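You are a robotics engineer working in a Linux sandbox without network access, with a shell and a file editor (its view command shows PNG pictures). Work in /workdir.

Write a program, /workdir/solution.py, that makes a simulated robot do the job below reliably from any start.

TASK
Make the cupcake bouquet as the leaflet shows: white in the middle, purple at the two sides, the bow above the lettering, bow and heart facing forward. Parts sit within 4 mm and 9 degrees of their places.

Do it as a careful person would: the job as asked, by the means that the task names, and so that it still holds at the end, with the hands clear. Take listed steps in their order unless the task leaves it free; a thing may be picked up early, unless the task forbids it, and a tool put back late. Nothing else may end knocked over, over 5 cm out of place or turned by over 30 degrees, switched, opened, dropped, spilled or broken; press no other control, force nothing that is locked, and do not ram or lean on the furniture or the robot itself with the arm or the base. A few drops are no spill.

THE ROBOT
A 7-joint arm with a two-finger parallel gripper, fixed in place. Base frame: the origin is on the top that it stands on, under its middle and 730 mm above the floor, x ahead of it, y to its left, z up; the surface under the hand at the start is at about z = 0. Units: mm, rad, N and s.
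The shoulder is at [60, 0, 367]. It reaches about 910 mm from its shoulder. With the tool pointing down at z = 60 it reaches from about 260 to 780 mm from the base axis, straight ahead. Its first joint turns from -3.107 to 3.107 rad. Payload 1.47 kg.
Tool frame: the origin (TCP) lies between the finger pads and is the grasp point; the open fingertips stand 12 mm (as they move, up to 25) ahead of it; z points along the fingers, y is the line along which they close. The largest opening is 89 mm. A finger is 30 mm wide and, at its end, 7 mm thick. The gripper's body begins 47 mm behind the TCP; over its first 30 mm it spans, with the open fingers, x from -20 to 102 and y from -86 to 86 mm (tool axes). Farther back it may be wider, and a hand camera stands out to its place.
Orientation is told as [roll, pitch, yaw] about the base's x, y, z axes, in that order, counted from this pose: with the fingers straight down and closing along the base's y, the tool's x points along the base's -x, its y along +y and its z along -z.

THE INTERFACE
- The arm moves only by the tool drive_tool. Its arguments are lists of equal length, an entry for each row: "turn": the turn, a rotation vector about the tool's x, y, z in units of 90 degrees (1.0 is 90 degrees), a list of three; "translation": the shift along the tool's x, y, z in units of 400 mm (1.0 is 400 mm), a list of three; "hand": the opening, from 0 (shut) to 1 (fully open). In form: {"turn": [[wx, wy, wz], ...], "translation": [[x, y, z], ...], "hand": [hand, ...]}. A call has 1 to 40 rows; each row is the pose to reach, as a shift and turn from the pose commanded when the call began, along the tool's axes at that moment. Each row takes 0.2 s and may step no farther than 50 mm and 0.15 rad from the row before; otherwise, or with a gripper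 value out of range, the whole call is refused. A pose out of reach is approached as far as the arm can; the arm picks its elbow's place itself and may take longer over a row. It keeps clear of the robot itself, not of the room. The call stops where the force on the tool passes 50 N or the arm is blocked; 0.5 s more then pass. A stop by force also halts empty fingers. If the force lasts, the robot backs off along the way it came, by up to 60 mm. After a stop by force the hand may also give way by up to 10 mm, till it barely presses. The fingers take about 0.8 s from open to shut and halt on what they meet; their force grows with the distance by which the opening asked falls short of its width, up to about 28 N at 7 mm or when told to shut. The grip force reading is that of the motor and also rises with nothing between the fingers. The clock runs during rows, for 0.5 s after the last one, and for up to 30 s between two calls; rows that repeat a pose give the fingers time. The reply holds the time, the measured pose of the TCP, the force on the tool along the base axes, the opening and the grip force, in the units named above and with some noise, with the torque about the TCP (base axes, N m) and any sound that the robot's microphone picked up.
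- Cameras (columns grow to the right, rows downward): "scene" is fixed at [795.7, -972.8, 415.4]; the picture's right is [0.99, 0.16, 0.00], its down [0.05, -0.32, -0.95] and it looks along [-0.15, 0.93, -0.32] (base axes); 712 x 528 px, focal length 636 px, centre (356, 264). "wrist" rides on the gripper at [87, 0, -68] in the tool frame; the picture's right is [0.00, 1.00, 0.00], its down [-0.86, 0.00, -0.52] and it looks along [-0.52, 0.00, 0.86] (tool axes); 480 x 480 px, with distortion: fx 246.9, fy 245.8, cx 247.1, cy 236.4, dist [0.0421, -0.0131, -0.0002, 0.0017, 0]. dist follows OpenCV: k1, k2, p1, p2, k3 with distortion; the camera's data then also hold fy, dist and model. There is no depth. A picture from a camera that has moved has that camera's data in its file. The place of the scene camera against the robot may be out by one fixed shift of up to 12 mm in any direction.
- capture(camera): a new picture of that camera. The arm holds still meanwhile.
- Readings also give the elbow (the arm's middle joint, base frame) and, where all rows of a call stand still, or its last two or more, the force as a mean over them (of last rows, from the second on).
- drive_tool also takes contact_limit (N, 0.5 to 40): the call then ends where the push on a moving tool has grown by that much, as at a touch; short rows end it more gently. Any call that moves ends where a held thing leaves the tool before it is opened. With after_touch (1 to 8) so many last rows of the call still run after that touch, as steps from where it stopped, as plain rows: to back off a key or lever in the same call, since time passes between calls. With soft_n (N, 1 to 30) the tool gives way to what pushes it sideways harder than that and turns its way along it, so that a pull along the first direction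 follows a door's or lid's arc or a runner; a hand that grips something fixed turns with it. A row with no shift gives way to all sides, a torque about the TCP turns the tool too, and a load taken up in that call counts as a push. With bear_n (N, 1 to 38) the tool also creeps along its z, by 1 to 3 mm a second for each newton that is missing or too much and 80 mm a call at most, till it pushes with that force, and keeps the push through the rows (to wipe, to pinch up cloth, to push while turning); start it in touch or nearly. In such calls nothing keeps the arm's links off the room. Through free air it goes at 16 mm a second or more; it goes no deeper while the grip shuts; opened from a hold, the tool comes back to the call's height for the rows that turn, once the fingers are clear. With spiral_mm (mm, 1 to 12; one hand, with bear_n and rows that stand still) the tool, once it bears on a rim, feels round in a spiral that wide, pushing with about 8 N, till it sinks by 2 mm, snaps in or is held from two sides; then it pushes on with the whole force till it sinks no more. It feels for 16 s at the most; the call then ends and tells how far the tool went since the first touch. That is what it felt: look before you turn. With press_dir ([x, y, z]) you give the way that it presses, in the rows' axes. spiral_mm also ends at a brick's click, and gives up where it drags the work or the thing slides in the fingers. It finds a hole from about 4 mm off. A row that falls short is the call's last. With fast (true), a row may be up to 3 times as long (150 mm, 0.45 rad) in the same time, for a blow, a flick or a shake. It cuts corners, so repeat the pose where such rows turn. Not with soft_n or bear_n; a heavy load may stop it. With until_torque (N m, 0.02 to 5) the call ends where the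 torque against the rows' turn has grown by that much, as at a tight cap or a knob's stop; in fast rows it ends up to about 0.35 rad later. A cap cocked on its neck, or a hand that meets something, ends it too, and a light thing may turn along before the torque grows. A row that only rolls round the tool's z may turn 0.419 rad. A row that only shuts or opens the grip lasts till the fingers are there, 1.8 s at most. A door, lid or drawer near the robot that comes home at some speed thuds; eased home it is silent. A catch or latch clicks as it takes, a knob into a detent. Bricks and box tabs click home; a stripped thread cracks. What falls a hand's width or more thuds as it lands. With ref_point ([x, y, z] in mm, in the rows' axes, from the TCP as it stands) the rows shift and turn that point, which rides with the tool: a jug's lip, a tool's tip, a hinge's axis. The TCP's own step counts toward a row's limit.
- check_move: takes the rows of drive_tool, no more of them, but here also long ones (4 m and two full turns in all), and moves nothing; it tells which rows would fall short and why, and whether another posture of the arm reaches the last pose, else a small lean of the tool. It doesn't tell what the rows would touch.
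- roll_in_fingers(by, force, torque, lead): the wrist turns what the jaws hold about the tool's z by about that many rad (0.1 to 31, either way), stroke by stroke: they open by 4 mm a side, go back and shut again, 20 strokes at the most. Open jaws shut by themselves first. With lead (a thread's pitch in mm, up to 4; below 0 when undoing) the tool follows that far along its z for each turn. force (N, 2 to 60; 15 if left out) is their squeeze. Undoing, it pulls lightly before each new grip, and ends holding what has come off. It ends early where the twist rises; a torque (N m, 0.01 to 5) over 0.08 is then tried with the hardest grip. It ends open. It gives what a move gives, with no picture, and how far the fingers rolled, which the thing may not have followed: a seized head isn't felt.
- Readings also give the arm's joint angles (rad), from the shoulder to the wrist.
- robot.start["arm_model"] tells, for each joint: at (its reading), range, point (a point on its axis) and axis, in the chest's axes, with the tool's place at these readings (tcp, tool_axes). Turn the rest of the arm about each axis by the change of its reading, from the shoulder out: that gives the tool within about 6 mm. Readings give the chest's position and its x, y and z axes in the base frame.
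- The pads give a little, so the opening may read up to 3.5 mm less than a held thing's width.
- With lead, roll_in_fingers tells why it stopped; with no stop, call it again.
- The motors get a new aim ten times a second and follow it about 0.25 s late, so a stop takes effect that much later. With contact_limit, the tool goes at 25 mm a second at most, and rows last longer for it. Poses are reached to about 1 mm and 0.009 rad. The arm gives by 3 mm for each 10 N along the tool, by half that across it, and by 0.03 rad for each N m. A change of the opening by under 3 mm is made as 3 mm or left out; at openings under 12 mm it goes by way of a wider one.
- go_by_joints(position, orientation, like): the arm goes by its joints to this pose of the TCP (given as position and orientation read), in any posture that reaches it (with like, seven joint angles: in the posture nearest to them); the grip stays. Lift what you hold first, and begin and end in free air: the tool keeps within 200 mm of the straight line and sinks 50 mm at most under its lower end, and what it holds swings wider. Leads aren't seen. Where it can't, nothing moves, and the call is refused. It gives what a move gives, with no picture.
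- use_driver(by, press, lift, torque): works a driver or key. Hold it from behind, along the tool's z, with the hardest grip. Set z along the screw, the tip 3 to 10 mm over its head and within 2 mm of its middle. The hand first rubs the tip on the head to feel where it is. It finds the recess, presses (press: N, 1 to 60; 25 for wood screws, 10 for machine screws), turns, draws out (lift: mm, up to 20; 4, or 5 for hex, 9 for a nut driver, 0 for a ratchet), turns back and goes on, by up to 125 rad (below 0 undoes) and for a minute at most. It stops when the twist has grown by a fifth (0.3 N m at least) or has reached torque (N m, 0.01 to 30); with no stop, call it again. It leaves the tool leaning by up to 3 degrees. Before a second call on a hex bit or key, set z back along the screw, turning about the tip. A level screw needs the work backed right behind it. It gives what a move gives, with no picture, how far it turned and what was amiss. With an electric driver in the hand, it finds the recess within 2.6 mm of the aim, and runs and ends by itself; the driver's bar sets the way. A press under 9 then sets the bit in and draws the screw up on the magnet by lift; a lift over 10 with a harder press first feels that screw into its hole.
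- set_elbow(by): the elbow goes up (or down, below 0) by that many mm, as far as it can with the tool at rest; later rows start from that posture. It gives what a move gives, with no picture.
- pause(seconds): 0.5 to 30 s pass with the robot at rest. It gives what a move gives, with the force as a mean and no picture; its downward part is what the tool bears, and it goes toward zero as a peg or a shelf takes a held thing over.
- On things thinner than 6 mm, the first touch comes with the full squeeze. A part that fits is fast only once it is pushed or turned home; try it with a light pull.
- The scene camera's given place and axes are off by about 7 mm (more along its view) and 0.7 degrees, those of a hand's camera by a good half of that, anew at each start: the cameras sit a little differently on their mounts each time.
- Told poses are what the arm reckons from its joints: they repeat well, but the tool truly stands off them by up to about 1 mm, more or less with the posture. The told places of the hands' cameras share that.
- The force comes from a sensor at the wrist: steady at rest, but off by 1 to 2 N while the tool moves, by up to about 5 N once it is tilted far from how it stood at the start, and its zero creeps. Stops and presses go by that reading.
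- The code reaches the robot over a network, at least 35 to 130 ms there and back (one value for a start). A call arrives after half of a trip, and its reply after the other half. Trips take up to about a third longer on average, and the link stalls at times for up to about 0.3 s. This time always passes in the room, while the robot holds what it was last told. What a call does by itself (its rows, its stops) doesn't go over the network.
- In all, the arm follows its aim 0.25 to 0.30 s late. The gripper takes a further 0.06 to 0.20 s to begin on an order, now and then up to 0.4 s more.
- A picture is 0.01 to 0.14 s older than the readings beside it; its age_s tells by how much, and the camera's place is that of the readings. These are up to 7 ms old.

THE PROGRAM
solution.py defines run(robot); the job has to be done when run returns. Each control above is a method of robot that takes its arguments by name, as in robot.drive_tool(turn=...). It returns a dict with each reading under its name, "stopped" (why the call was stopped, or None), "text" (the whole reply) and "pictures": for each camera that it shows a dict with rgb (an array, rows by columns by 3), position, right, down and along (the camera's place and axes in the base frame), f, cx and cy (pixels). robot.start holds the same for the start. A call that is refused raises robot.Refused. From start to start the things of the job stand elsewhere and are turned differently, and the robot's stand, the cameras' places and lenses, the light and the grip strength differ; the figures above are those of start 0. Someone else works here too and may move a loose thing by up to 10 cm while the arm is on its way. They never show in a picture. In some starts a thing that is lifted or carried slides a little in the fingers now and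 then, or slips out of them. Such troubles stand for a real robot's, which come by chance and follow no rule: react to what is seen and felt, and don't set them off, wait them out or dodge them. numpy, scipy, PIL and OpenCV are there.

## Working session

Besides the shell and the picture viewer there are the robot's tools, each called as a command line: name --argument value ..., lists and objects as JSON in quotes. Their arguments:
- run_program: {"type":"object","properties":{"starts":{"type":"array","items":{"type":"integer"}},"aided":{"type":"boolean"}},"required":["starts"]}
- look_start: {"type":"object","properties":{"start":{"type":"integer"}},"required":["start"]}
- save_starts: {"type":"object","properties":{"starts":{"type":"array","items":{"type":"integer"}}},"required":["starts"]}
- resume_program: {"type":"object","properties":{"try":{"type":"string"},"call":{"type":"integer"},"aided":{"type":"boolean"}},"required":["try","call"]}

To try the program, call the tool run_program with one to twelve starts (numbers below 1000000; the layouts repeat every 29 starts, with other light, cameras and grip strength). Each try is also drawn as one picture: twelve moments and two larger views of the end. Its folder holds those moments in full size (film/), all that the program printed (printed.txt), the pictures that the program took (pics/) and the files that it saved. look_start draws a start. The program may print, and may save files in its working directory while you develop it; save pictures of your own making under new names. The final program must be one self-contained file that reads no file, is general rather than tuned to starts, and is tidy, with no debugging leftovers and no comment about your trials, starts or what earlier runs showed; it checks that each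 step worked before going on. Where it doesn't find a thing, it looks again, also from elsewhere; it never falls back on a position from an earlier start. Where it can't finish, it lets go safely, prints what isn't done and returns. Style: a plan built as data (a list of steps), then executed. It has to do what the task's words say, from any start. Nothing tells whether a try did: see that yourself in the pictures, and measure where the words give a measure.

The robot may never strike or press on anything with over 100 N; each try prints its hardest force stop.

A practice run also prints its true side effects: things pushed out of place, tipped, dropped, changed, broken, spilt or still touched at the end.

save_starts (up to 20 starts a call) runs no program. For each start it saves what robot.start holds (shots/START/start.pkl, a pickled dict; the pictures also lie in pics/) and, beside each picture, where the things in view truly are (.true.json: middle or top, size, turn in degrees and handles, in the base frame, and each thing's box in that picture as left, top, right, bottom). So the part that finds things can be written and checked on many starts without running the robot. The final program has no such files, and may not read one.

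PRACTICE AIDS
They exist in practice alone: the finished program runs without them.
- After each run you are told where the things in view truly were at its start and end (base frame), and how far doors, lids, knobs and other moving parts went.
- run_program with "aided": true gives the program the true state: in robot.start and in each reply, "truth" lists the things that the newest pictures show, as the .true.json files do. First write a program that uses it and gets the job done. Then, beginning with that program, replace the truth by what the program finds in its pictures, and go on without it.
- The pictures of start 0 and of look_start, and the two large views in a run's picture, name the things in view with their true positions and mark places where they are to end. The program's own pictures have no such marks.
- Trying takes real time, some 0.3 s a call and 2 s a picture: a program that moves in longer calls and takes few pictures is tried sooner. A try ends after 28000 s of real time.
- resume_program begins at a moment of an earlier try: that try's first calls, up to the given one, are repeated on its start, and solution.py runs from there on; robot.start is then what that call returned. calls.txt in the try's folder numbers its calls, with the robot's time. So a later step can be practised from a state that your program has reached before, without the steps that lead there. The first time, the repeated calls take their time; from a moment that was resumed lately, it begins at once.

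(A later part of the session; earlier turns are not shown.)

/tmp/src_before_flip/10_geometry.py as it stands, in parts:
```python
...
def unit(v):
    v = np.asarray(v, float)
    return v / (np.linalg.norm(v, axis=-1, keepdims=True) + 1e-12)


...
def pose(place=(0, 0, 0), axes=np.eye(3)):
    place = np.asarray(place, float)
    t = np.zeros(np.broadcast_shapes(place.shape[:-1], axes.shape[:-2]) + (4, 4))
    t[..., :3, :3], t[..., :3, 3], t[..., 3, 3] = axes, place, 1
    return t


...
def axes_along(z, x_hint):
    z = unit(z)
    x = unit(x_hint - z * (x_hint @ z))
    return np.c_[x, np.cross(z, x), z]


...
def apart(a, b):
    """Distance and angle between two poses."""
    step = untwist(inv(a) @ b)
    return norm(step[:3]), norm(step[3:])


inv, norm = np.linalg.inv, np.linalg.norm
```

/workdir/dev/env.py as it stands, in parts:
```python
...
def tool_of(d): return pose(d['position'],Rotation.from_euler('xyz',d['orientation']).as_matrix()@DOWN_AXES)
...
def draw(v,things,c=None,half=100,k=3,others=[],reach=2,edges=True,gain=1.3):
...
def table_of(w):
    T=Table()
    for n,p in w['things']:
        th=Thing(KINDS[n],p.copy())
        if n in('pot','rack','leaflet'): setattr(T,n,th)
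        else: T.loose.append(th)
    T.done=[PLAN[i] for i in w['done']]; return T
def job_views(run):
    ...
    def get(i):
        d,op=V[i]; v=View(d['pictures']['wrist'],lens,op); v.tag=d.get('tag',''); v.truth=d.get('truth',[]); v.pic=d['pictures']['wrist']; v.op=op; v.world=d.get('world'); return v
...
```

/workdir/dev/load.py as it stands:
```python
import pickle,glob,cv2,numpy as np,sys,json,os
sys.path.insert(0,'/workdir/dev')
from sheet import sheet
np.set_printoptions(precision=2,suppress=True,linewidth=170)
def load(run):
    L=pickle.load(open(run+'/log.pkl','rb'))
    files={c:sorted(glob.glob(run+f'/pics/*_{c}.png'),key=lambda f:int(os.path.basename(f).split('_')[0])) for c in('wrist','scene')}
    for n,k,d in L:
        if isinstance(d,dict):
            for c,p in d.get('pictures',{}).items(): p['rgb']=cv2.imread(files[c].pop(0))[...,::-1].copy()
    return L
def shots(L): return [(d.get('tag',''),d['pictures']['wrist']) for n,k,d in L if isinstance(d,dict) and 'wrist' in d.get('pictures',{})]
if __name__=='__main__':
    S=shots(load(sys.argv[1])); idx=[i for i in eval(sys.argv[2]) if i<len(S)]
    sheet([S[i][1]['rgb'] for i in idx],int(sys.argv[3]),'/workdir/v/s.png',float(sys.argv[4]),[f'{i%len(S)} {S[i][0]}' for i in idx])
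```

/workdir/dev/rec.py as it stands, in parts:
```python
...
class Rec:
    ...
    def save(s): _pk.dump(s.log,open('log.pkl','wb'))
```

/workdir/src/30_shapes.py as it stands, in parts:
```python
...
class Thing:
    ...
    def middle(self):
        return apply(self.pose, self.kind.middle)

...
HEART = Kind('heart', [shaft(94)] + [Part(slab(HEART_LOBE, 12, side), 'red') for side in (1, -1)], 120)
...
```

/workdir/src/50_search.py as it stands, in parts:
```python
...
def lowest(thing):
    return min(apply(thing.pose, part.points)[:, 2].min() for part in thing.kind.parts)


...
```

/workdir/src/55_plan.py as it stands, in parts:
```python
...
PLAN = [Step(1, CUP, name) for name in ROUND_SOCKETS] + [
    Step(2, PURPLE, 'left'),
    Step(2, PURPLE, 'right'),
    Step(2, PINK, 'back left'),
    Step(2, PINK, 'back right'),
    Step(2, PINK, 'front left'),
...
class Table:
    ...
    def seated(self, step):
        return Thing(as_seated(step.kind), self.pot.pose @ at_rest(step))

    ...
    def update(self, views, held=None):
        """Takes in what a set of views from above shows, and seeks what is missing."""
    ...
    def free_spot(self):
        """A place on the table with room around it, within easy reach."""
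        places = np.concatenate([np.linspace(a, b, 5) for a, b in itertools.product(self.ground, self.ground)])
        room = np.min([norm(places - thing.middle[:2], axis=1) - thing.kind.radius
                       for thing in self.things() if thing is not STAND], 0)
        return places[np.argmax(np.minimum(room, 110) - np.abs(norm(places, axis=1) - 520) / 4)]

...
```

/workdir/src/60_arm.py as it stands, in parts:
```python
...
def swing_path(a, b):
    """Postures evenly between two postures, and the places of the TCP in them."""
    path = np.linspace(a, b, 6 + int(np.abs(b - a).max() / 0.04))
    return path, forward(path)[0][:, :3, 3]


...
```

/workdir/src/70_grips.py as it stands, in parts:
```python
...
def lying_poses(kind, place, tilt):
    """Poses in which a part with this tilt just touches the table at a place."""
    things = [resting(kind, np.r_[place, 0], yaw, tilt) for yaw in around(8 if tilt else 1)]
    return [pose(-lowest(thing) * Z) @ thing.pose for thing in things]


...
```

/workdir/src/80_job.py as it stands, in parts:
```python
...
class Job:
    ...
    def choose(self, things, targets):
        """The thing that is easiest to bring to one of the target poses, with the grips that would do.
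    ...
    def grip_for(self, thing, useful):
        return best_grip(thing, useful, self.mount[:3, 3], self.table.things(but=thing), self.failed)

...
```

View /workdir/v/x1.png

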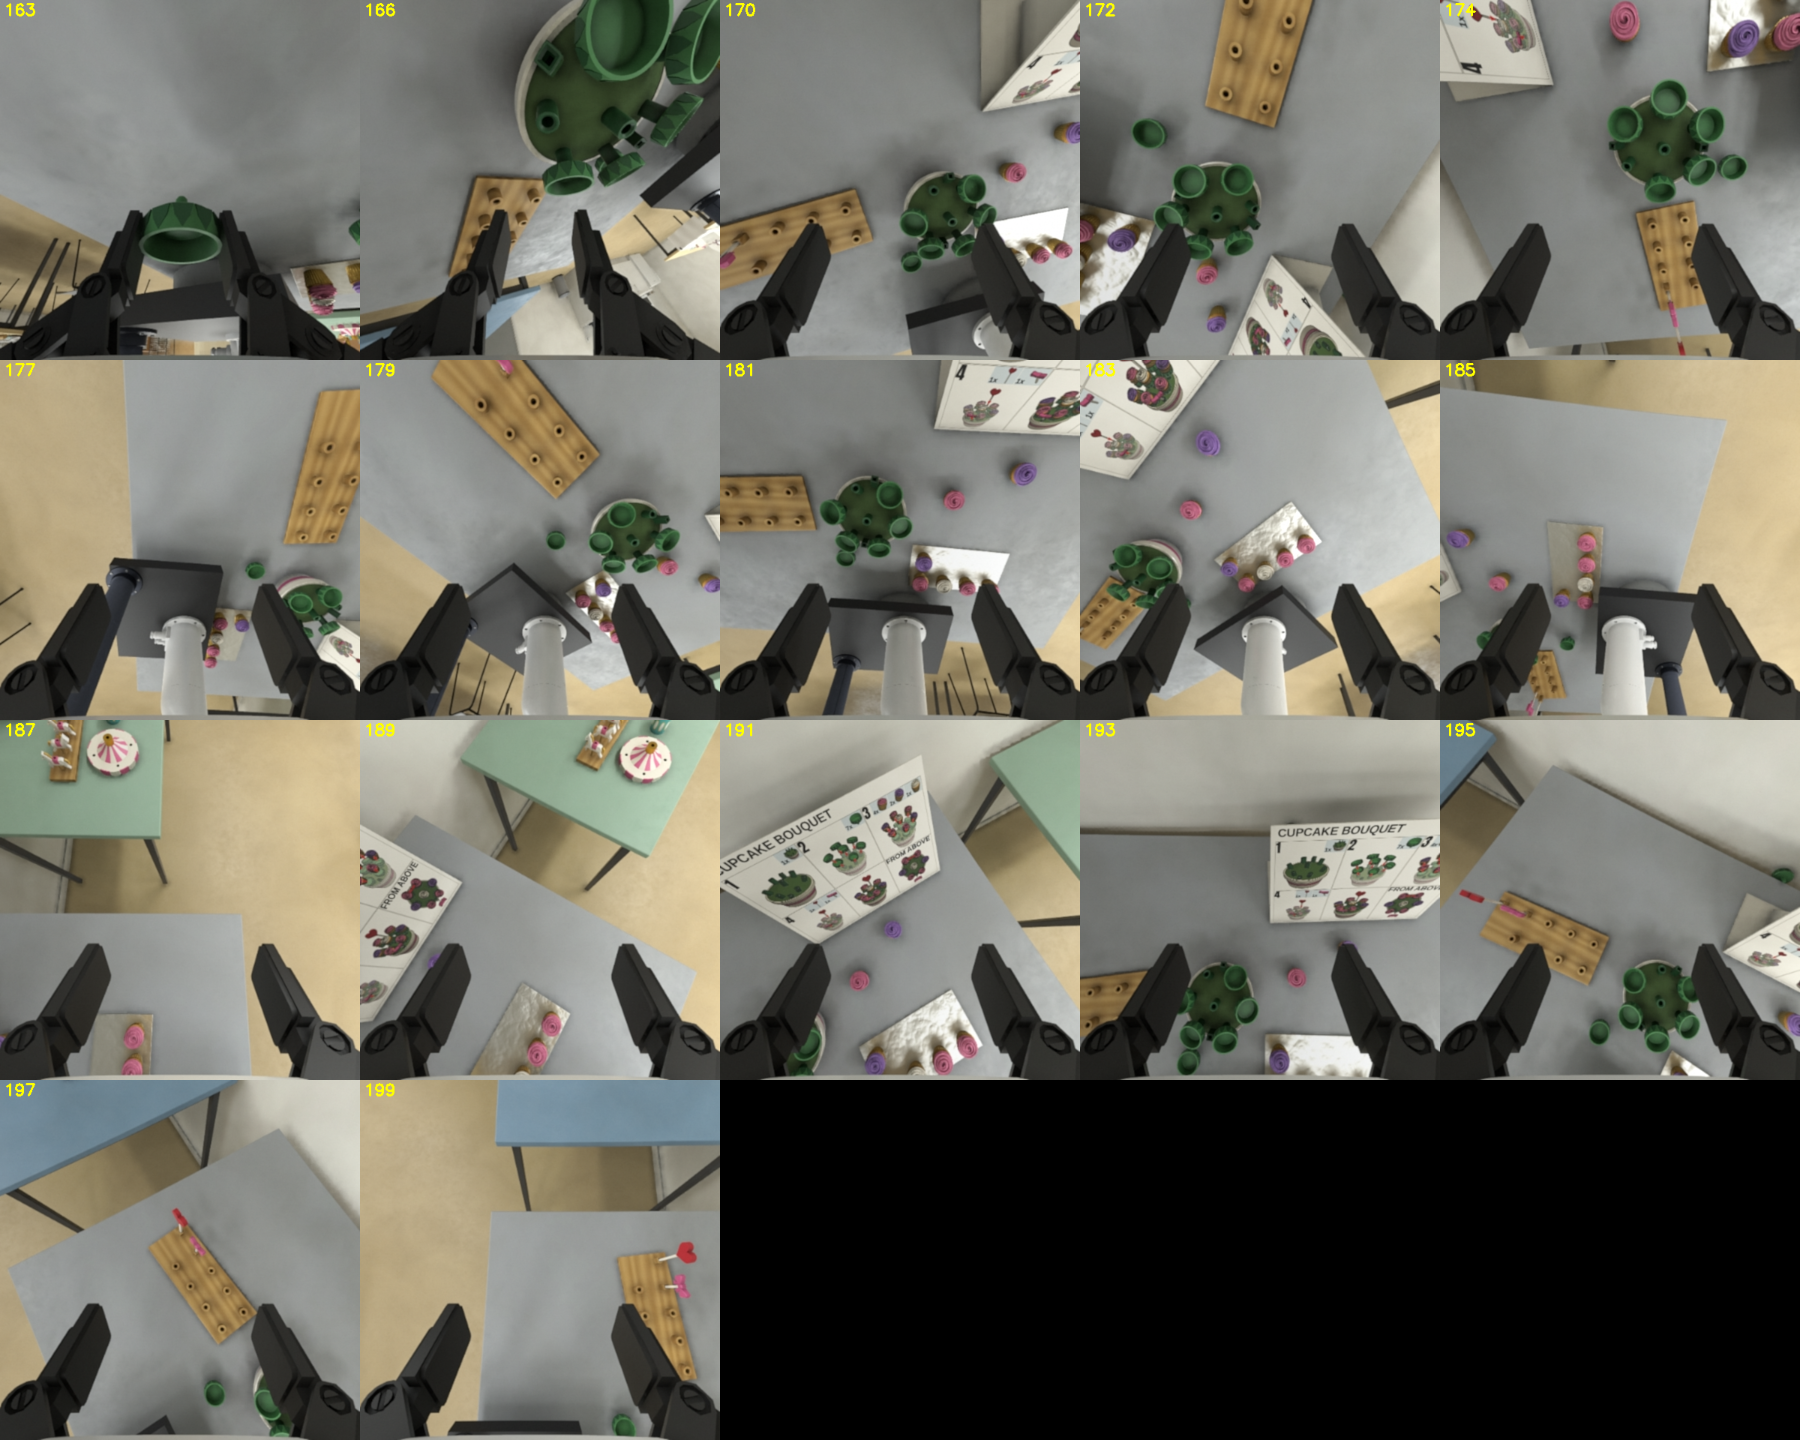

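```bash
cd /workdir; cat > dev/x2.py <<'E'
import glob,re
n=0
for f in sorted(glob.glob('/workdir/runs/0[45]*/dev.txt')):
    L=open(f).read().split('\n'); n+=1
    for i,l in enumerate(L):
        if 'measure_held' in l and 'RAISED Lost' in l:
            kind=re.search(r"the (.*) is not",l).group(1)
            stop=[x for x in L[max(0,i-3):i] if 'STOP' in x]
            where=stop[-1].split(' ')[2].split('/')[-4:] if stop else L[i+1].split(' ')[2]
            fm=[x for x in L[i:i+25] if 'find_missing [[' in x]
            p=re.search(r'\[\[(.*?)\]\]',fm[0]).group(1) if fm else ''
            st=[x for x in L[i:i+25] if x.startswith('     [<')]
            last=re.findall(r'<'+kind+r' (\[.*?\] t[\d.]+)>',st[-1]) if st else []
            tk=[x for x in L[:i] if ' take [' in x or 'sight [' in x]
            o=re.search(r'(\[[-\d\. ]+\])',tk[-1]).group(1) if tk else ''
            print(f.split('/')[3],kind,'|',where if isinstance(where,str) else where[0]+'/'+where[-1],'| from',o,'| at',' '.join(str(round(float(x))) for x in p.split()),'| ends',last[-1:] )
print(n)
E
python3 dev/x2.py | cut -c1-200; cat dev/f3.py; sed -n 1,156p src/30_shapes.py
```

```text
040_start27 heart | take | from [284.2 377.5 128. ] | at  | ends ['[414.4 384.8   7.4] t92.6']
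040_start27 bow | take | from [322.9 313.5  86. ] | at  | ends ['[206.3 147.9   8. ] t87.4']
041_start27 heart | take | from [284.3 377.1 128. ] | at  | ends ['[208.6 481.2  24.6] t84.0']
041_start27 bow | insert | from [323.  313.2  86. ] | at  | ends ['[481.5  61.7   7.9] t85.7']
042_start27 pink cupcake | insert | from [ 761.7 -176.4   27.8] | at  | ends ['[ 700.  -416.9   32.1] t2.9']
042_start27 pink cupcake | insert | from [ 699.6 -416.8   31.2] | at  | ends ['[419.2  47.9  20.2] t70.2']
042_start27 white cupcake | insert | from [ 594.6 -324.6   31.1] | at  | ends ['[489.7 -69.  139.8] t81.4']
043_start27 pink cupcake | insert | from [ 761.6 -176.1   28.7] | at  | ends ['[ 565.1 -201.7   25.1] t69.1']
043_start27 white cupcake | insert | from [ 594.8 -324.8   31.4] | at  | ends []
044_start43 purple cupcake | fetch/slide | from [ 493.  -138.3   27.2] | at  | ends ['[ 272.9 -365.    29.1] t6.5']
044_start43 purple cupcake | put_down | from [ 539.1 -120.7   21.4] | at  | ends ['[ 272.9 -365.    29.1] t6.5']
044_start49 pink cupcake | fetch/grip | from [ 192.7 -256.1   29.2] | at  | ends ['[ 197.2 -264.3   32.1] t3.8']
045_start43 pink cupcake | fetch/slide | from [ 155.8 -212.3   31.9] | at  | ends ['[ 155.1 -211.7   31.7] t7.6']
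047_start78 pink cupcake | go/swing | from [ 426.2 -200.9   23.9] | at 437 -345 181 | ends ['[ 418.7 -251.5   18.3] t161.2']
053_start86 white cupcake | fetch/slide | from [117.  371.4  27.8] | at 117 371 78 | ends ['[236.5 320.1  21.6] t74.6']
055_start159 heart | fetch/slide | from [801.1 243.9 127.9] | at 801 244 178 | ends ['[799.3 241.  127.6] t1.4']
055_start167 stem cup | fetch/slide | from [ 567.7 -128.3   28.3] | at 569 -129 78 | ends ['[ 568.  -128.1   26.4] t3.7']
055_start167 white cupcake | fetch/slide | from [ 149.8 -153.7   31.5] | at 170 -155 81 | ends ['[ 161.3 -139.4   33. ] t2.2']
056_start98 stem cup | go/swing | from [394.6 229.2  27.9] | at 483 136 103 | ends ['[656.3  93.4  29.7] t44.6']
058_start114 pink cupcake | go/swing | from [ 701.4 -415.8   31.2] | at 456 -13 190 | ends ['[418.   96.2  27.2] t76.4']
058_start141 stem cup | take | from [395.3  27.6  37.9] | at 396 28 88 | ends ['[504.2  28.4  22. ] t45.1']
058_start150 heart | go/swing | from [ 784.9 -255.2  127.9] | at 722 -331 276 | ends ['[ 673.4 -360.     7.6] t89.8']
058_start153 stem cup | go/swing | from [ 97.7 359.5  28.3] | at 472 175 169 | ends ['[854.8 -63.2  29.7] t1.8']
91
from env import *
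np.set_printoptions(precision=2,suppress=True,linewidth=200)
g=job_views('runs/055_start180')
for i in (420,430):
    v=g(i); T=table_of(v.world); grip=inv(v.world['held'][1]); tg=T.seated(PLAN[15]).pose
    ends,c,h=placings(BOW,grip[None],14,[tg],T.things(),[]); print(c,h)
    tools=ends@grip; q=postures(tools); print(q, awkwardness(q))
    hand=np.r_[hand_balls(23),hand_balls(9)]; print(clearance(*robot_balls(np.nan_to_num(q),hand),T.things()), clearance(*robot_balls(np.nan_to_num(h[0]),hand),T.things()))
v=g(420); T=table_of(v.world)
from PIL import Image
Image.fromarray(draw(v,[Thing(T.bouquet(),T.pot.pose)],half=240,k=1.6,edges=False)).save('v/f3.png')


# ---------------------------------------------------------------- shapes, made of convex parts

DIRECTIONS = np.array([Z, -Z] + [about(2, a) @ about(1, b) @ Z for a in around(24) for b in around(24)[1:12]])
FAR = 45.0  # clearances above this are not told apart


class Part:
    """A convex piece of a thing. The outlines of traced parts are sought in the pictures.

    A part of the colour 'hollow' is the dark mouth of an opening and is seen from one side only.
    """

    def __init__(self, points, colour=None, traced=True, facing=None, layer=0):
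        self.points, self.colour, self.facing, self.layer = points, colour, facing, layer
        self.traced = traced and colour is not None
        self.centre = (points.min(0) + points.max(0)) / 2
        self.radius = norm(points - self.centre, axis=1).max()
        self.support = (points @ DIRECTIONS.T).max(0)

    def moved(self, t):
        facing = None if self.facing is None else t[:3, :3] @ self.facing
        return Part(apply(t, self.points), self.colour, self.traced, facing, self.layer)


def lathe(*profile, sides=32):
    return np.array([(r * math.cos(a), r * math.sin(a), z) for r, z in profile for a in around(sides)])


def block(xs, ys, zs):
    return np.array(list(itertools.product(xs, ys, zs)), float)


def slab(outline, thickness, side=1, bevel=0):
    outline = np.array(outline, float)
    face = outline - unit(outline - outline.mean(0)) * bevel
    return np.array([(side * x, y * s, z) for ring, y in ((outline, thickness / 2 - bevel), (face, thickness / 2))
                     for x, z in ring for s in (1, -1)])


class Kind:
    """A sort of thing. Its frame has the origin at its foot and z along its axis."""

    def __init__(self, name, parts, middle):
        self.name, self.parts, self.middle = name, parts, np.array([0, 0, middle], float)
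        self.radius = max(norm(p.points - self.middle, axis=1).max() for p in parts)


class Thing:
    def __init__(self, kind, at):
        self.kind, self.pose = kind, at

    @property
    def middle(self):
        return apply(self.pose, self.kind.middle)

    @property
    def axis(self):
        return self.pose[:3, 2]

    @property
    def tilt(self):
        return angle_between(self.axis, Z)


def socket(azimuth, radius, height, tilt):
    """The frame of a socket's mouth on the pot, whose lettering faces -y."""
    return turn(2, (azimuth + 90) * DEG) @ pose((0, -radius, height), about(0, tilt * DEG))


ROUND_SOCKETS = {'right': socket(0, 66.2, 99.9, 24), 'back right': socket(60, 66.2, 99.9, 24),
                 'back left': socket(120, 66.2, 99.9, 24), 'left': socket(180, 66.2, 99.9, 24),
                 'front left': socket(240, 66.2, 99.9, 24), 'front right': socket(300, 66.2, 99.9, 24),
                 'middle': socket(0, 0, 117.5, 0)}
SQUARE_SOCKETS = {'back': socket(90, 66.8, 96.9, 0), 'front': socket(270, 81.4, 92.3, 35)}
SOCKETS = {**ROUND_SOCKETS, **SQUARE_SOCKETS}


def pot_parts():
    parts = [Part(lathe((66, 0), (81, 62), (81, 69))),
             Part(lathe((74.7, 69.0), (56, 80), (38, 87), (19, 91.5), sides=64), 'olive', layer=-20)]
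    for name, mouth in SOCKETS.items():
        if name in ROUND_SOCKETS:
            tube, hole = lathe((8.5, -24), (8.5, 0)), lathe((4.6, -2.7))
        else:
            tube, hole = block((-6.5, 6.5), (-6.5, 6.5), (-25, 0)), block((-3.25, 3.25), (-3.25, 3.25), [-2.2])
        parts += [Part(apply(mouth, tube), 'green', traced=False),
                  Part(apply(mouth, hole), 'hollow', facing=mouth[:3, 2])]
    return parts


def cupcake(colour):
    return Kind(colour + ' cupcake', [Part(lathe((17.5, 0), (24.4, 27), (23.4, 30)), 'golden'),
                                      Part(lathe((23.2, 32.4), (23.6, 34.2), (21.6, 40), (12, 46)), colour)], 28)


@functools.cache
def as_seated(kind):
    """What shows of a part in its place: a cupcake's foot is hidden, and its foil case mirrors the cup."""
    if kind not in CUPCAKES:
        return kind
    case, cake = lathe((20.3, 11), (23.9, 25)), lathe((23.9, 25), (24.4, 27), (23.4, 30))
    return Kind(kind.name, [Part(case), Part(cake, 'golden'), kind.parts[1]], 28)


def shaft(length):
    return Part(block((-2.8, 2.8), (-2.8, 2.8), (0, length)), 'white')


HEART_LOBE = [(0, 92.6), (22.3, 115), (24.7, 122.6), (22.2, 129.6), (17.5, 133.1),
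              (12.2, 134.6), (6.5, 132.4), (0, 127)]
BOW_WING = [(2.8, 74.5), (21.8, 65.6), (27, 70), (27.1, 88), (22.7, 90.8), (3.3, 82.4)]
BOW_KNOT = [(x, z) for x in (-5.2, 5.2) for z in (71.6, 83.4)]
BOW_TAIL = [(1.7, 73), (6.3, 54.5), (16.4, 55.1), (5.7, 73.4)]
SHEET = pose((0, -96, 0), about(0, 59 * DEG))
POSTS = [(x, y) for x in (-70, 0, 70, 140) for y in (-37, 37)] + [(-145, 37)]

POT = Kind('pot', pot_parts(), 80)
CUP = Kind('stem cup', [Part(lathe((4, 0), (4, 20)), 'green'), Part(lathe((24.8, 20.2), (25.1, 36.2)), 'green'),
                        Part(lathe((22.6, 36.2)), 'hollow', facing=Z)], 28.5)
CUPCAKES = WHITE, PINK, PURPLE = cupcake('white'), cupcake('pink'), cupcake('purple')
HEART = Kind('heart', [shaft(94)] + [Part(slab(HEART_LOBE, 12, side), 'red') for side in (1, -1)], 120)
BOW = Kind('bow', [shaft(72), Part(slab(BOW_KNOT, 13.4, bevel=2.2), 'pink')]
           + [Part(points, 'pink') for side in (1, -1)
              for points in (slab(BOW_WING, 11.4, side, 2.2), slab(BOW_TAIL, 2.8, side))], 78)
PICKS = HEART, BOW
BULK = {CUP: [(6, 7), (28, 27)], HEART: [(5, 6), (30, 8), (55, 8), (80, 10), (115, 29)],  # balls: height, radius
        BOW: [(5, 6), (30, 8), (77, 31)], **{kind: [(14, 23), (28, 26)] for kind in CUPCAKES}}
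RACK = Kind('rack', [Part(block((-170, 170), (-70, 70), (0, 8)), 'wood', layer=-200)]
            + [Part(lathe((10, 8), (10, 30), sides=12) + (x, y, 0), 'wood', traced=False) for x, y in POSTS], 8)
LEAFLET = Kind('leaflet', [Part(np.r_[apply(SHEET, block((-218, 218), (-4, 310), (0, 6))),
                                      block((-218, 218), [102], [0])], layer=-40)], 130)
FINGERS = Kind('fingers', [part for s in (1, -1) for part in (
    Part(block((-14.8, 14.8), (s * 44.4, s * 52), (-12, 12.1)), 'black'),
    Part(block((-20, 20), (s * 41, s * 65), (-28, -8)), layer=100))], 0)
STAND = Thing(Kind('stand', [Part(points) for points in (
    block((-130, 141), (-126, 216), (85, 119)), lathe((112, 0), (112, 85)),
    lathe((64, 119), (52, 300)) + (60, 0, 0), lathe((80, 300), (80, 430)) + (60, 0, 0),
    lathe((32, 119), (32, 1500)) + (-100, 170, 0))], 200), np.eye(4))


def clearance(centres, radii, things):
    """The least gap between balls (..., k) and the table or any of the things."""
    radii = np.broadcast_to(radii, centres.shape[:-1]).ravel()
    flat = centres.reshape(-1, 3)
    gap = np.minimum(flat[:, 2] - radii, FAR)
    for thing in things:
        near = np.flatnonzero(norm(flat - thing.middle, axis=1) - radii - thing.kind.radius < gap)
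        local = apply(inv(thing.pose), flat[near])
        for part in thing.kind.parts:
            close = norm(local - part.centre, axis=1) - radii[near] - part.radius < gap[near]
            if part.facing is None and close.any():
                i = near[close]
                gap[i] = np.minimum(gap[i], (local[close] @ DIRECTIONS.T - part.support).max(1) - radii[i])
    return gap.reshape(centres.shape[:-1]).min(-1)
```

```bash
cd /workdir; cat src/20_kinematics.py; cat src/10_geometry.py | sed -n 1,92p
```

```text
# ---------------------------------------------------------------- the arm's shape

SHOULDER = np.array([60.0, 0, 367])
UPPER_ARM = np.array([52.5, 0, 293])
FOREARM = np.array([-77.5, 0, 342.5])
WRIST_TO_TCP = np.array([-76.0, 0, 246.8])
FLANGE_AXES = np.diag([-1.0, -1, 1])
DOWN_AXES = np.diag([-1.0, 1, -1])
JOINT_MIN = np.array([-3.054, -2.024, -3.054, 0.4, -3.054, -1.658, -3.054])  # 0.4: elbow straight
JOINT_MAX = np.array([3.054, 2.059, 3.054, 3.159, 3.054, 3.106, 3.054])
FULL_OPENING = 89.0


def forward(q):
    """Tool pose, elbow and wrist for joint angles (..., 7)."""
    q = np.moveaxis(np.asarray(q, float), -1, 0)
    upper = about(2, q[0]) @ about(1, q[1]) @ about(2, q[2])
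    fore = upper @ about(1, q[3])
    hand = fore @ about(2, q[4]) @ about(1, q[5])
    elbow = SHOULDER + upper @ UPPER_ARM
    wrist = elbow + fore @ FOREARM
    return pose(wrist + hand @ WRIST_TO_TCP, hand @ about(2, q[6]) @ FLANGE_AXES), elbow, wrist


def joint_solutions(tools, samples):
    """Postures for tool poses (n, 4, 4), sampled over the last joint, and the pose each is for."""
    index = np.repeat(np.arange(len(tools)), samples)
    q7 = np.tile(np.linspace(-2.95, 2.95, samples), len(tools))
    hand = tools[index, :3, :3] @ FLANGE_AXES @ about(2, -q7)
    reach = np.einsum('nji,nj->ni', hand, tools[index, :3, 3] - SHOULDER) - WRIST_TO_TCP
    a, b = norm(UPPER_ARM), norm(FOREARM)
    with np.errstate(invalid='ignore', divide='ignore'):
        bend = np.arccos(((reach ** 2).sum(1) - a * a - b * b) / (2 * a * b))
        q4 = angle_between(UPPER_ARM, FOREARM) + bend
        span = about(1, -q4) @ UPPER_ARM + FOREARM
        roll = np.arcsin(-reach[:, 1] / span[:, 0])
    ok = np.isfinite(roll)
    index, q7, hand, reach, q4, span, roll = (v[ok] for v in (index, q7, hand, reach, q4, span, roll))
    found = []
    for q5 in (roll, wrap(math.pi - roll)):
        q6 = wrap(np.arctan2(span[:, 0] * np.cos(q5), span[:, 2]) - np.arctan2(reach[:, 0], reach[:, 2]))
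        m = hand @ about(1, -q6) @ about(2, -q5) @ about(1, -q4)
        for s in (1, -1):
            found.append(np.c_[np.arctan2(s * m[:, 1, 2], s * m[:, 0, 2]),
                               s * np.arccos(np.clip(m[:, 2, 2], -1, 1)),
                               np.arctan2(s * m[:, 2, 1], -s * m[:, 2, 0]), q4, q5, q6, q7])
    q, index = np.vstack(found), np.tile(index, 4)
    ok = (joint_room(q) > 0.08).all(1)
    return q[ok], index[ok]


def joint_room(q):
    """How far each joint is from its ends. With the upper arm rolled, the forearm meets the shoulder sooner."""
    return np.minimum(q - JOINT_MIN, JOINT_MAX - q - 0.2 * np.abs(q[..., 2:3]) * np.eye(7)[3])


def awkwardness(q):
    """Low with the elbow up, the wrist bent forward and every joint far from its ends."""
    cramped = (np.maximum(0, 1 - joint_room(q) / 0.45) ** 2).sum(-1)
    straight = np.exp(-(np.maximum(q[..., 5] + 0.17, 0) / 0.3) ** 2)
    return 1.5 * q[..., 2] ** 2 + 0.25 * q[..., 4] ** 2 + 0.03 * q[..., 6] ** 2 + 4 * cramped + 3 * straight


def postures(tools, near=None, samples=90):
    """The best posture for each tool pose, if asked close to a given one; NaN where there is none."""
    tools = np.asarray(tools)
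    q, index = joint_solutions(tools, samples)
    cost = awkwardness(q)
    if near is not None:
        cost = 0.1 * cost + ((q - np.broadcast_to(near, (len(tools), 7))[index]) ** 2).sum(1)
    order = np.lexsort((cost, index))
    solved, first = np.unique(index[order], return_index=True)
    best = np.full((len(tools), 7), np.nan)
    best[solved] = q[order[first]]
    return best


def fingertip(opening):
    """How far ahead of the TCP the fingertips stand: they swing on links 55 mm long."""
    return math.sqrt(55 ** 2 - (opening / 2 - 9) ** 2) - 30


def hand_balls(opening):
    """Balls (x, y, z, radius) that fill the fingers, the gripper and its camera, in tool axes."""
    half, tip = opening / 2, fingertip(opening)
    finger = [(x, half + 3.5, tip - back, 3.8) for x in (-11.5, -4, 4, 11.5) for back in (3.5, 10)]
    finger += [(x, half + 6.5, tip - back, 7.5) for x in (-8, 8) for back in (19, 31)]
    finger += [(x, half + 11, tip - 46, 11) for x in (-5, 5)]
    finger += [(0, half + 21, tip - 64, 12), (0, half + 32, tip - 85, 11)]
    side = finger + [(0, 31, -68, 24), (0, 40, -58, 14), (0, 22, -100, 31), (0, 15, -135, 37)]
    middle = [(0, 0, -68, 24), (-38, 0, -100, 22), (-38, 0, -120, 22), (93, 0, -78, 23),
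              (68, 0, -104, 10), (50, 0, -122, 10), (0, 0, -175, 41), (0, 0, -215, 43), (0, 0, -255, 45)]
    return np.array(side + [(x, -y, z, r) for x, y, z, r in side] + middle, float)


def hand_at(tools, hand):
    """Centres (n, k, 3) and radii (k) of the balls that fill the hand at these tool poses."""
    return hand[:, :3] @ tools[:, :3, :3].transpose(0, 2, 1) + tools[:, None, :3, 3], hand[:, 3]


def robot_balls(q, hand):
    """The same for the hand and the forearm in postures q."""
    tool, elbow, wrist = forward(q)
    centres, radii = hand_at(tool, hand)
    share = np.linspace(0, 1, 7)[:, None]
    forearm = elbow[:, None] * (1 - share) + wrist[:, None] * share
    return np.concatenate([centres, forearm], 1), np.r_[radii, 62, 62, 58, 55, 52, 52, 55]
"""Builds the cupcake bouquet: seven stem cups, seven cupcakes, then the heart and the bow.

Everything is found with the wrist camera, by fitting shape models to the edges in its pictures.
Grips and paths are chosen with a model of the arm and of what stands on the table.
Lengths are in mm, angles in rad, forces in N.
"""
import contextlib
import copy
import functools
import heapq
import itertools
import math
from collections import Counter, namedtuple

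import cv2
import numpy as np
from scipy.optimize import minimize
from scipy.spatial.transform import Rotation


# ---------------------------------------------------------------- poses (4 x 4 matrices)

X, Y, Z = np.eye(3)
DEG = math.pi / 180


def unit(v):
    v = np.asarray(v, float)
    return v / (np.linalg.norm(v, axis=-1, keepdims=True) + 1e-12)


def wrap(angle):
    return (angle + math.pi) % (2 * math.pi) - math.pi


def around(count):
    return np.arange(count) * 2 * math.pi / count


def about(axis, angle):
    """Rotation matrices about coordinate axis 0, 1 or 2."""
    angle = np.asarray(angle, float)
    i, j = (axis + 1) % 3, (axis + 2) % 3
    m = np.zeros(angle.shape + (3, 3))
    m[..., axis, axis] = 1
    m[..., i, i] = m[..., j, j] = np.cos(angle)
    m[..., j, i] = np.sin(angle)
    m[..., i, j] = -m[..., j, i]
    return m


def pose(place=(0, 0, 0), axes=np.eye(3)):
    place = np.asarray(place, float)
    t = np.zeros(np.broadcast_shapes(place.shape[:-1], axes.shape[:-2]) + (4, 4))
    t[..., :3, :3], t[..., :3, 3], t[..., 3, 3] = axes, place, 1
    return t


def turn(axis, angle):
    return pose(axes=about(axis, angle))


def twist(vector):
    """The pose given by a shift and a rotation vector."""
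    return pose(vector[:3], Rotation.from_rotvec(vector[3:6]).as_matrix())


def untwist(t):
    return np.r_[t[:3, 3], Rotation.from_matrix(t[:3, :3]).as_rotvec()]


def axes_along(z, x_hint):
    z = unit(z)
    x = unit(x_hint - z * (x_hint @ z))
    return np.c_[x, np.cross(z, x), z]


def apply(t, points):
    return np.asarray(points, float) @ t[:3, :3].T + t[:3, 3]


def angle_between(a, b):
    return math.acos(np.clip(unit(a) @ unit(b), -1, 1))


def apart(a, b):
    """Distance and angle between two poses."""
    step = untwist(inv(a) @ b)
    return norm(step[:3]), norm(step[3:])


inv, norm = np.linalg.inv, np.linalg.norm
```

```bash
cd /workdir; cat > dev/x3.py <<'E'
exec(open('/workdir/dev/env.py').read())
np.set_printoptions(precision=2,suppress=True,linewidth=200)
rows=[]
for r in ('058_start150','058_start153','058_start142'):
    L=load('/workdir/runs/'+r); prev=None
    for i,(n,k,d) in enumerate(L):
        if isinstance(d,dict) and d.get('joint angles') is not None:
            if n=='go_by_joints' and prev is not None and prev[0]==i-1 and prev[1]=='go_by_joints' and not d.get('stopped'):
                a,b=np.array(prev[2]['joint angles']),np.array(d['joint angles'])
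                _,tr=swing_path(a,b)
                rows.append((d['time_s']-prev[2]['time_s'],norm(np.diff(tr,axis=0),axis=1).sum(),np.abs(b-a).max(),np.abs(b-a).argmax(),apart(tool_of(d),tool_of(prev[2]))[1]))
            prev=(i,n,d)
rows=np.array(rows); rows=rows[np.argsort(rows[:,2])]
print(len(rows)); print(rows[::max(1,len(rows)//45)])
E
python3 dev/x3.py
```

```text
55
[[  1.    60.16   0.13   5.     0.  ]
 [  1.7   59.57   0.13   1.     0.  ]
 [  1.1   63.14   0.17   1.     0.  ]
 [  1.    62.09   0.18   5.     0.  ]
 [  1.1   63.6    0.19   5.     0.  ]
 [  1.1   62.17   0.19   5.     0.  ]
 [  1.1   66.38   0.19   1.     0.  ]
 [  1.    63.08   0.19   5.     0.  ]
 [  1.    60.54   0.19   1.     0.  ]
 [  1.1   60.56   0.19   1.     0.  ]
 [  1.1   61.06   0.19   5.     0.  ]
 [  1.2   59.89   0.21   1.     0.  ]
 [  1.1   71.58   0.21   3.     0.01]
 [  1.2   60.31   0.22   5.     0.  ]
 [  1.1   67.6    0.24   5.     0.  ]
 [  1.2   68.36   0.25   2.     0.  ]
 [  1.3   59.93   0.26   4.     0.  ]
 [  1.1   60.5    0.27   4.     0.01]
 [  1.2  166.27   0.27   3.     0.39]
 [  1.3  131.05   0.35   5.     0.  ]
 [  1.3  138.1    0.36   6.     0.28]
 [  1.3  131.16   0.4    5.     0.01]
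 [  1.4  127.96   0.4    3.     0.34]
 [  1.3   92.73   0.41   4.     0.35]
 [  2.2  309.6    0.43   0.     0.68]
 [  2.3  254.63   0.46   6.     1.2 ]
 [  1.5  365.32   0.48   3.     0.45]
 [  1.5  363.8    0.53   3.     0.67]
 [  1.5  103.96   0.56   5.     0.48]
 [  1.6  200.99   0.56   5.     0.7 ]
 [  1.6  325.81   0.65   6.     0.83]
 [  1.6  196.64   0.65   6.     0.75]
 [  1.7   86.22   0.68   4.     0.4 ]
 [  1.7  132.23   0.68   6.     0.57]
 [  1.6  187.29   0.69   6.     0.81]
 [  1.7  133.47   0.75   6.     0.45]
 [  1.7  221.74   0.76   3.     0.71]
 [  1.9  109.67   0.85   6.     0.44]
 [  1.8  117.84   0.86   6.     0.51]
 [  1.8  125.81   0.88   6.     0.42]
 [  1.9   99.04   0.93   6.     1.23]
 [  2.    66.13   0.99   6.     0.91]
 [  2.8  443.09   1.     0.     2.06]
 [  2.1  353.35   1.03   3.     1.54]
 [  1.9  325.95   1.08   3.     0.58]
 [  2.9  564.48   1.12   0.     1.37]
 [  2.2   56.63   1.18   6.     1.42]
 [  2.3  425.49   1.19   0.     1.04]
 [  2.1   35.25   1.2    6.     1.37]
 [  2.3  615.43   1.24   0.     1.49]
 [  3.2  311.6    1.3    3.     1.43]
 [  2.6  641.81   1.44   0.     1.23]
 [  2.8  219.7    1.78   6.     1.57]
 [  3.5  366.14   2.12   6.     2.25]
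 [  4.   241.73   2.79   6.     2.31]]
```

```bash
cd /workdir; cat > dev/x4.py <<'E'
exec(open('/workdir/dev/env.py').read())
np.set_printoptions(precision=2,suppress=True,linewidth=200)
G=job_views('/workdir/runs/058_start150')
print([i for i in G.all if i>380])
w=[d['world'] for n,k,d in G.L if isinstance(d,dict) and d.get('world')][-1]
T=table_of(w); print([(t.kind.name,t.middle,t.axis,t.pose[:3,0]) for t in T.loose])
V=[G(i) for i in G.all if i>388]
if not any(t.kind is HEART for t in T.loose): T.ground=[np.array([500.,0]),np.array([300.,-100])]; T.update(V)
h=[t for t in T.loose if t.kind is HEART][0]; print(h.middle,h.axis,h.pose[:3,0], T.rack.pose)
pickle.dump([(t.kind.name,t.pose) for t in [T.pot,T.rack,T.leaflet]+T.loose],open('/tmp/t150.pkl','wb'))
from PIL import Image
Image.fromarray(np.hstack([draw(v,[h],half=80,k=3,edges=False) for v in V])).save('v/x4.png')
for v in V: print([ (t['name'],t['centre'],t.get('turn')) for t in v.truth if 'heart' in t['name']])
E
python3 dev/x4.py
```

```text
[386, 388, 392, 394, 396]
[('bow', array([ 710.1 , -255.1 ,   87.06]), array([-0.  , -0.02,  1.  ]), array([-1.,  0., -0.]))]
[ 673.4  -360.      7.64] [-0.45 -0.89  0.  ] [-0.87  0.43 -0.23] [[  -1.      0.      0.    641.13]
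 [  -0.     -1.     -0.   -218.11]
 [   0.     -0.      1.     -0.34]
 [   0.      0.      0.      1.  ]]
[]
[]
[]
```

View /workdir/v/x4.png

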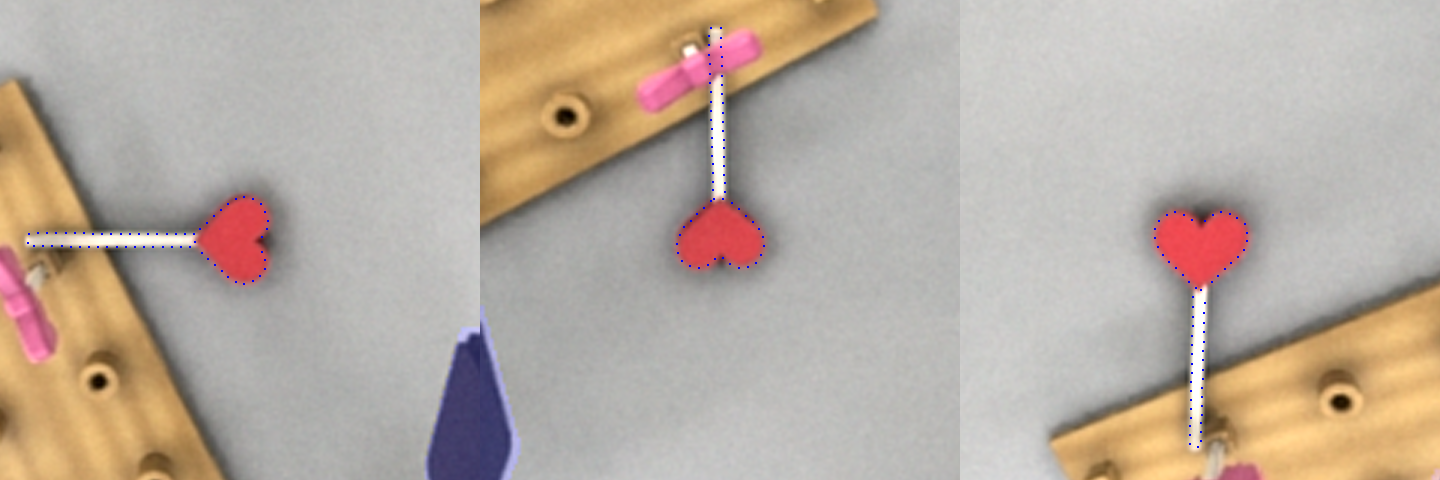

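```bash
cd /workdir; cat src/50_search.py; cat > dev/x5.py <<'E'
exec(open('/workdir/dev/env.py').read())
np.set_printoptions(precision=2,suppress=True,linewidth=200)
T=table_of(dict(things=pickle.load(open('/tmp/t150.pkl','rb')),done=range(14)))
T.ground=[np.array([500.,0]),np.array([300.,-100]),np.array([550,-400.])]
J=Job.__new__(Job); J.table=T; J.failed=[]; J.mount=pose((87,0,-68))
h=[t for t in T.loose if t.kind is HEART][0]
def report(tag):
    d=J.choose([h],[T.seated(PLAN[14]).pose])
    rests=lying_poses(HEART,T.free_spot(),90); rests=[at for at in rests if J.grip_for(Thing(HEART,at),d.useful)] or rests
    print(tag,lowest(h),d.cost,J.choose([h],rests).cost)
report('as fitted')
m=h.middle.copy(); ax=h.axis*(1,1,0)
R=axes_along(ax,np.cross(ax,Z)); 
for dr in (0,-10,-20,-40,10,20,40):
    mm=np.r_[m[:2]+dr*unit(m[:2]-(60,0)),6.]
    h.pose=pose(mm-R@HEART.middle,R); report(f'flat {dr}')
E
python3 dev/x5.py
```

```text
# ---------------------------------------------------------------- finding things on the table

CELL = 5.0
GRID = np.stack(np.meshgrid(np.arange(-500, 1060, CELL), np.arange(-1060, 860, CELL)), -1)

DRAWINGS = [(-132, 187, 1), (5, 192, 0.7), (138, 190, 0.6),  # x, y, darkness
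            (-134, 48, 0.35), (3, 57, 1), (138, 72, 1)]
Pattern = namedtuple('Pattern', 'colour size places')
FOIL_CASE, FALLEN_CASE = (Pattern('golden', 60, [(0, 0, z)]) for z in (12, 26))
PATTERNS = {  # the patches of colour by which each kind shows up from above
    POT: [Pattern('leaf', 150, [(0, 0, 85)])],
    LEAFLET: [Pattern('leaf', 70, [apply(SHEET, (x, y, 0)) for x, y, darkness in DRAWINGS if darkness > 0.65])],
    RACK: [Pattern('wood', 110, [(x, y, 8) for x in (-135, -45, 45, 135) for y in (-35, 35)])],
    HEART: [Pattern('red', 35, [(0, 0, z)]) for z in (128, 10)],
    BOW: [Pattern('pink', 35, [(0, 0, z)]) for z in (88, 10)],
    PINK: [Pattern('pink', 50, [(0, 0, 36)]), FOIL_CASE, FALLEN_CASE],
    PURPLE: [Pattern('purple', 50, [(0, 0, 36)]), FOIL_CASE, FALLEN_CASE],
    WHITE: [FOIL_CASE, Pattern('white', 50, [(0, 0, 42)]), FALLEN_CASE],
    CUP: [Pattern('leaf', 50, [(0, 0, 28)])]}

RESTS = {  # the ways a part may stand or lie, the usual ones first: tilt in degrees, height of its middle
    CUP: [(0, 33), (45, 27), (90, 27), (135, 25), (180, 9)],
    HEART: [(0, 128), (90, 8)],
    BOW: [(0, 86), (90, 8)],
    **{kind: [(0, 30), (76, 24), (108, 24), (180, 20), (150, 21)] for kind in CUPCAKES}}
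FLOORS = {CUP: (0, 10), HEART: (8, 8), BOW: (8, 8), **{kind: (0, 4) for kind in CUPCAKES}}  # on table, tray or rack

LOOSE = np.array([8, 8, 8, 0.25, 0.25, 0.25])
UPRIGHT = np.array([3, 3, 2, 0.004, 0.004, 0.05])
FLAT = np.array([15, 15, 0.5, 0.002, 0.002, 0.2])
SURE, LIKELY, FAINT = 0.6, 0.35, 0.24  # scores of evidence
ENOUGH = {kind: 0.48 if kind in CUPCAKES else SURE for kind in RESTS}  # the score that ends a search


def consensus(views, colour, height):
    """For each cell of the grid, the share of the views that show the colour at this height."""
    coarse = cv2.resize(GRID, None, fx=0.25, fy=0.25, interpolation=cv2.INTER_AREA)
    points = np.dstack([coarse, np.full(coarse.shape[:2], height)])
    total, count = np.zeros((2,) + GRID.shape[:2], np.float32)
    for view in views:
        pixels = cv2.resize(view.project(points), GRID.shape[1::-1])
        seen = sample(view.free, pixels, smooth=False) > 0
        if seen.any():
            total[seen] += likeness(sample(view.rgb, pixels)[seen], colour)
            count += seen
    return total / np.maximum(count, 2)


def candidates(kind, views, known, count, floor=0):
    """Poses where the views hint at a thing of this kind, on the table or on a higher floor; the strongest first."""
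    for colour, size, places in PATTERNS[kind]:
        under = POT if floor else None if colour == 'golden' else RACK
        rest = [view.without([thing for thing in known if thing.kind is not under]) for view in views]
        disc = cv2.getStructuringElement(cv2.MORPH_ELLIPSE, (2 * round(size / CELL) + 1,) * 2)
        patches = {}
        for z in {round(place[2], -1) for place in places}:
            smooth = cv2.GaussianBlur(consensus(rest, colour, floor + z), (0, 0), size / CELL / 4)
            patches[z] = cv2.morphologyEx(smooth, cv2.MORPH_TOPHAT, disc)
        best, yaws = np.zeros((2,) + GRID.shape[:2], np.float32)
        for yaw in around(72 if len(places) > 1 else 1):
            shifts = -np.round(np.array(places) @ about(2, yaw).T / CELL).astype(int)
            score = np.mean([np.roll(patches[round(p[2], -1)], s[:2], (1, 0)) for p, s in zip(places, shifts)], 0)
            yaws[score > best] = yaw
            best = np.maximum(best, score)
        peaks = (best == cv2.dilate(best, np.ones((7, 7)))) & (best > 0.02) & (norm(GRID - SHOULDER[:2], axis=2) < 1000)
        for i in np.argsort(-best[peaks])[:count]:
            yield pose(np.r_[GRID[peaks][i], 0], about(2, yaws[peaks][i]))


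def best_fit(starts, views, others, spread, reach, frame=None):
    fits = [fit(start, views, others, spread, reach, frame) for start in starts]
    return max(((thing, evidence(thing, views, others)) for thing in fits), key=lambda pair: pair[1])


def lowest(thing):
    return min(apply(thing.pose, part.points)[:, 2].min() for part in thing.kind.parts)


def resting(kind, middle, yaw, tilt, along=0):
    return Thing(kind, pose(middle, about(2, yaw) @ about(0, tilt * DEG)) @ pose(along * Z - kind.middle))


def fallen(kind, place, views):
    """Guesses at a pick that lies or leans near a place: its head shows by its colour, its stick as a bright line."""
    def shown(images, blur, points):
        return sum(np.sqrt(sample(cv2.GaussianBlur(image * view.free, (0, 0), blur), view.project(points)))
                   for image, view in zip(images, views))

    colours = [likeness(view.rgb, kind.parts[1].colour) for view in views]
    lines = [cv2.morphologyEx(view.rgb.min(2), cv2.MORPH_TOPHAT, np.ones((13, 13))) for view in views]
    spots = place + block(range(-40, 41, 4), range(-40, 41, 4), range(0, 130, 4))
    head = spots[shown(colours, 8, spots).argmax()]
    axes = (about(2, around(120))[:, None] @ about(0, np.arange(20, 130, 3) * DEG) @ Z).reshape(-1, 3)
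    sticks = head - axes[:, None] * np.linspace(28, kind.middle[2], 12)[:, None]
    flat = pose(head, axes_along(axes[shown(lines, 1.5, sticks).sum(1).argmax()], Z))
    return [Thing(kind, flat @ turn(2, roll) @ pose(-kind.middle)) for roll in around(12)[:6]]


def settle(kind, place, views, others, floor=0):
    """The way a part stands or lies near a place that suits the views best, with its score."""
    def shifted(thing, by):
        return [Thing(kind, pose(shift) @ thing.pose) for shift in [0 * Z, *lathe((by, 0), sides=6)]]

    def best_coloured(things, count, least):
        colours = np.array([coverage(thing, seeing, others)[0] for thing in things])
        return [things[i] for i in np.argsort(-colours)[:count] if colours[i] > least]

    best = None, 0
    for tilt, height in RESTS[kind]:
        middle = np.r_[place[:2], floor + height]
        seeing = sorted((view for view in views if view.shows(middle)), key=lambda view: norm(view.eye - middle))[:4]
        if not seeing:
            continue
        if kind in PICKS:
            starts = fallen(kind, middle, seeing) if tilt else [resting(kind, middle, yaw, 0) for yaw in around(16)[:8]]
        elif tilt % 180:  # the patch of colour that led here may be either end of the part
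            turned = [[resting(kind, middle, yaw, tilt, along) for along in (0, 14, -9)] for yaw in around(12)]
            starts = [start for guesses in turned for rough in best_coloured(guesses, 1, 0.2)
                      for start in best_coloured(shifted(rough, 7), 1, 0)]
        else:
            starts = shifted(resting(kind, middle, 0, tilt), 10)
        for start in best_coloured(starts, 6 if tilt else 4, 0.25):
            if best[1] < SURE + (0.15 if tilt else 0):
                thing = fit(start, seeing, others, LOOSE, 10)
                odd = np.interp(thing.tilt / DEG, (10, 30, 80, 130), (0, 0.03, 0.03, 0.15))
                score = evidence(thing, seeing, others) - odd
                if -6 < lowest(thing) - floor < 30 and score > best[1]:
                    best = thing, score
        if best[1] > ENOUGH[kind]:
            break
    return best


def orient_pot(pot, views, others):
    """Fits a pot of unknown yaw. Its round sockets repeat every 60 degrees, so all six turns are compared."""
    places = pot.pose, fit(pot, views, others, FLAT, 30).pose
    starts = [Thing(pot.kind, at @ turn(2, yaw)) for at in places for yaw in around(24)[:4]]
    pot, _ = best_fit(starts, views, others, FLAT, 12)
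    turned = [Thing(pot.kind, pot.pose @ turn(2, yaw)) for yaw in around(6)]
    return best_fit([max(turned, key=lambda thing: evidence(thing, views, others))], views, others, FLAT, 4)


def leaflet_misfit(at, views):
    """How the darkness over the sheet differs from that of its drawings: from 0 for a match to 1 for none."""
    x, y = np.meshgrid(np.arange(-200, 201, 8.0), np.arange(8, 260, 8.0))
    drawn = sum(darkness * (np.hypot((x - cx) / 45, (y - cy) / 40) < 1) for cx, cy, darkness in DRAWINGS)
    points = apply(at @ SHEET, np.dstack([x, y, 0 * x]))
    agreement, weight = 0, 0.3
    for view in views:
        pixels = view.project(points)
        seen = sample(view.free, pixels, smooth=False) > 0
        if seen.mean() > 0.3 and unit(view.eye - points.mean((0, 1))) @ (at @ SHEET)[:3, 2] > 0.2:
            share = seen.mean() - 0.3
            agreement += share * np.corrcoef(drawn[seen], -sample(view.rgb, pixels).min(2)[seen] + 1e-3 * x[seen])[0, 1]
            weight += share
    return 1 - agreement / weight


def find_leaflet(views, known):
    def placed(at, x):
        return at @ pose((x[0], x[1], 0), about(2, x[2] / 200))

    best = None, 0.65
    for at in candidates(LEAFLET, views, known, 6):
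        result = minimize(lambda x: leaflet_misfit(placed(at, x), views), np.zeros(3), method='Nelder-Mead',
                          options=dict(initial_simplex=np.r_[np.eye(3) * 25, np.zeros((1, 3))] - 6,
                                       xatol=1, fatol=0.01))
        if result.fun < best[1]:
            best = Thing(LEAFLET, placed(at, result.x)), result.fun
    return best[0]


def find_fixture(kind, views, known, shape=None):
    """The pot or the rack, or None."""
    best = None, FAINT if kind is POT else LIKELY
    for at in candidates(kind, views, known, 3):
        start = Thing(shape or kind, at)
        seeing = [view for view in views if view.shows(start.middle)]
        if seeing:
            found = orient_pot(start, seeing, known) if kind is POT else best_fit([start], seeing, known, FLAT, 40)
            best = max(best, found, key=lambda pair: pair[1])
        if best[1] > SURE:
            break
    return best[0]


def find_parts(kind, count, views, known):
    """Up to `count` loose parts of a kind."""
    sure, likely = [], []
    for at in candidates(kind, views, known, count + 5) if count else ():
        if len(sure) < count and all(norm((at[:3, 3] - thing.middle)[:2]) > 25 for thing in sure):
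            thing, score = settle(kind, at[:3, 3], views, known + sure)
            if score > LIKELY and all(norm(thing.middle - other.middle) > 25 for other in sure):
                sure.append(thing) if score > ENOUGH[kind] else likely.append((score, thing))
    for _, thing in sorted(likely, key=lambda pair: -pair[0]):
        if len(sure) < count and all(norm(thing.middle - other.middle) > 25 for other in sure):
            sure.append(thing)
    return sure
as fitted -3.7650543879618095 inf inf
flat 0 1.1999290450148692e-11 45.798185357731946 inf
flat -10 1.1999290450148692e-11 20.796652554455314 inf
flat -20 1.1999290450148692e-11 20.08337101919319 inf
flat -40 1.1999290450148692e-11 18.59683478634289 inf
flat 10 1.1999290450148692e-11 inf inf
flat 20 1.1999290450148692e-11 inf inf
flat 40 1.1999290450148692e-11 inf inf
```

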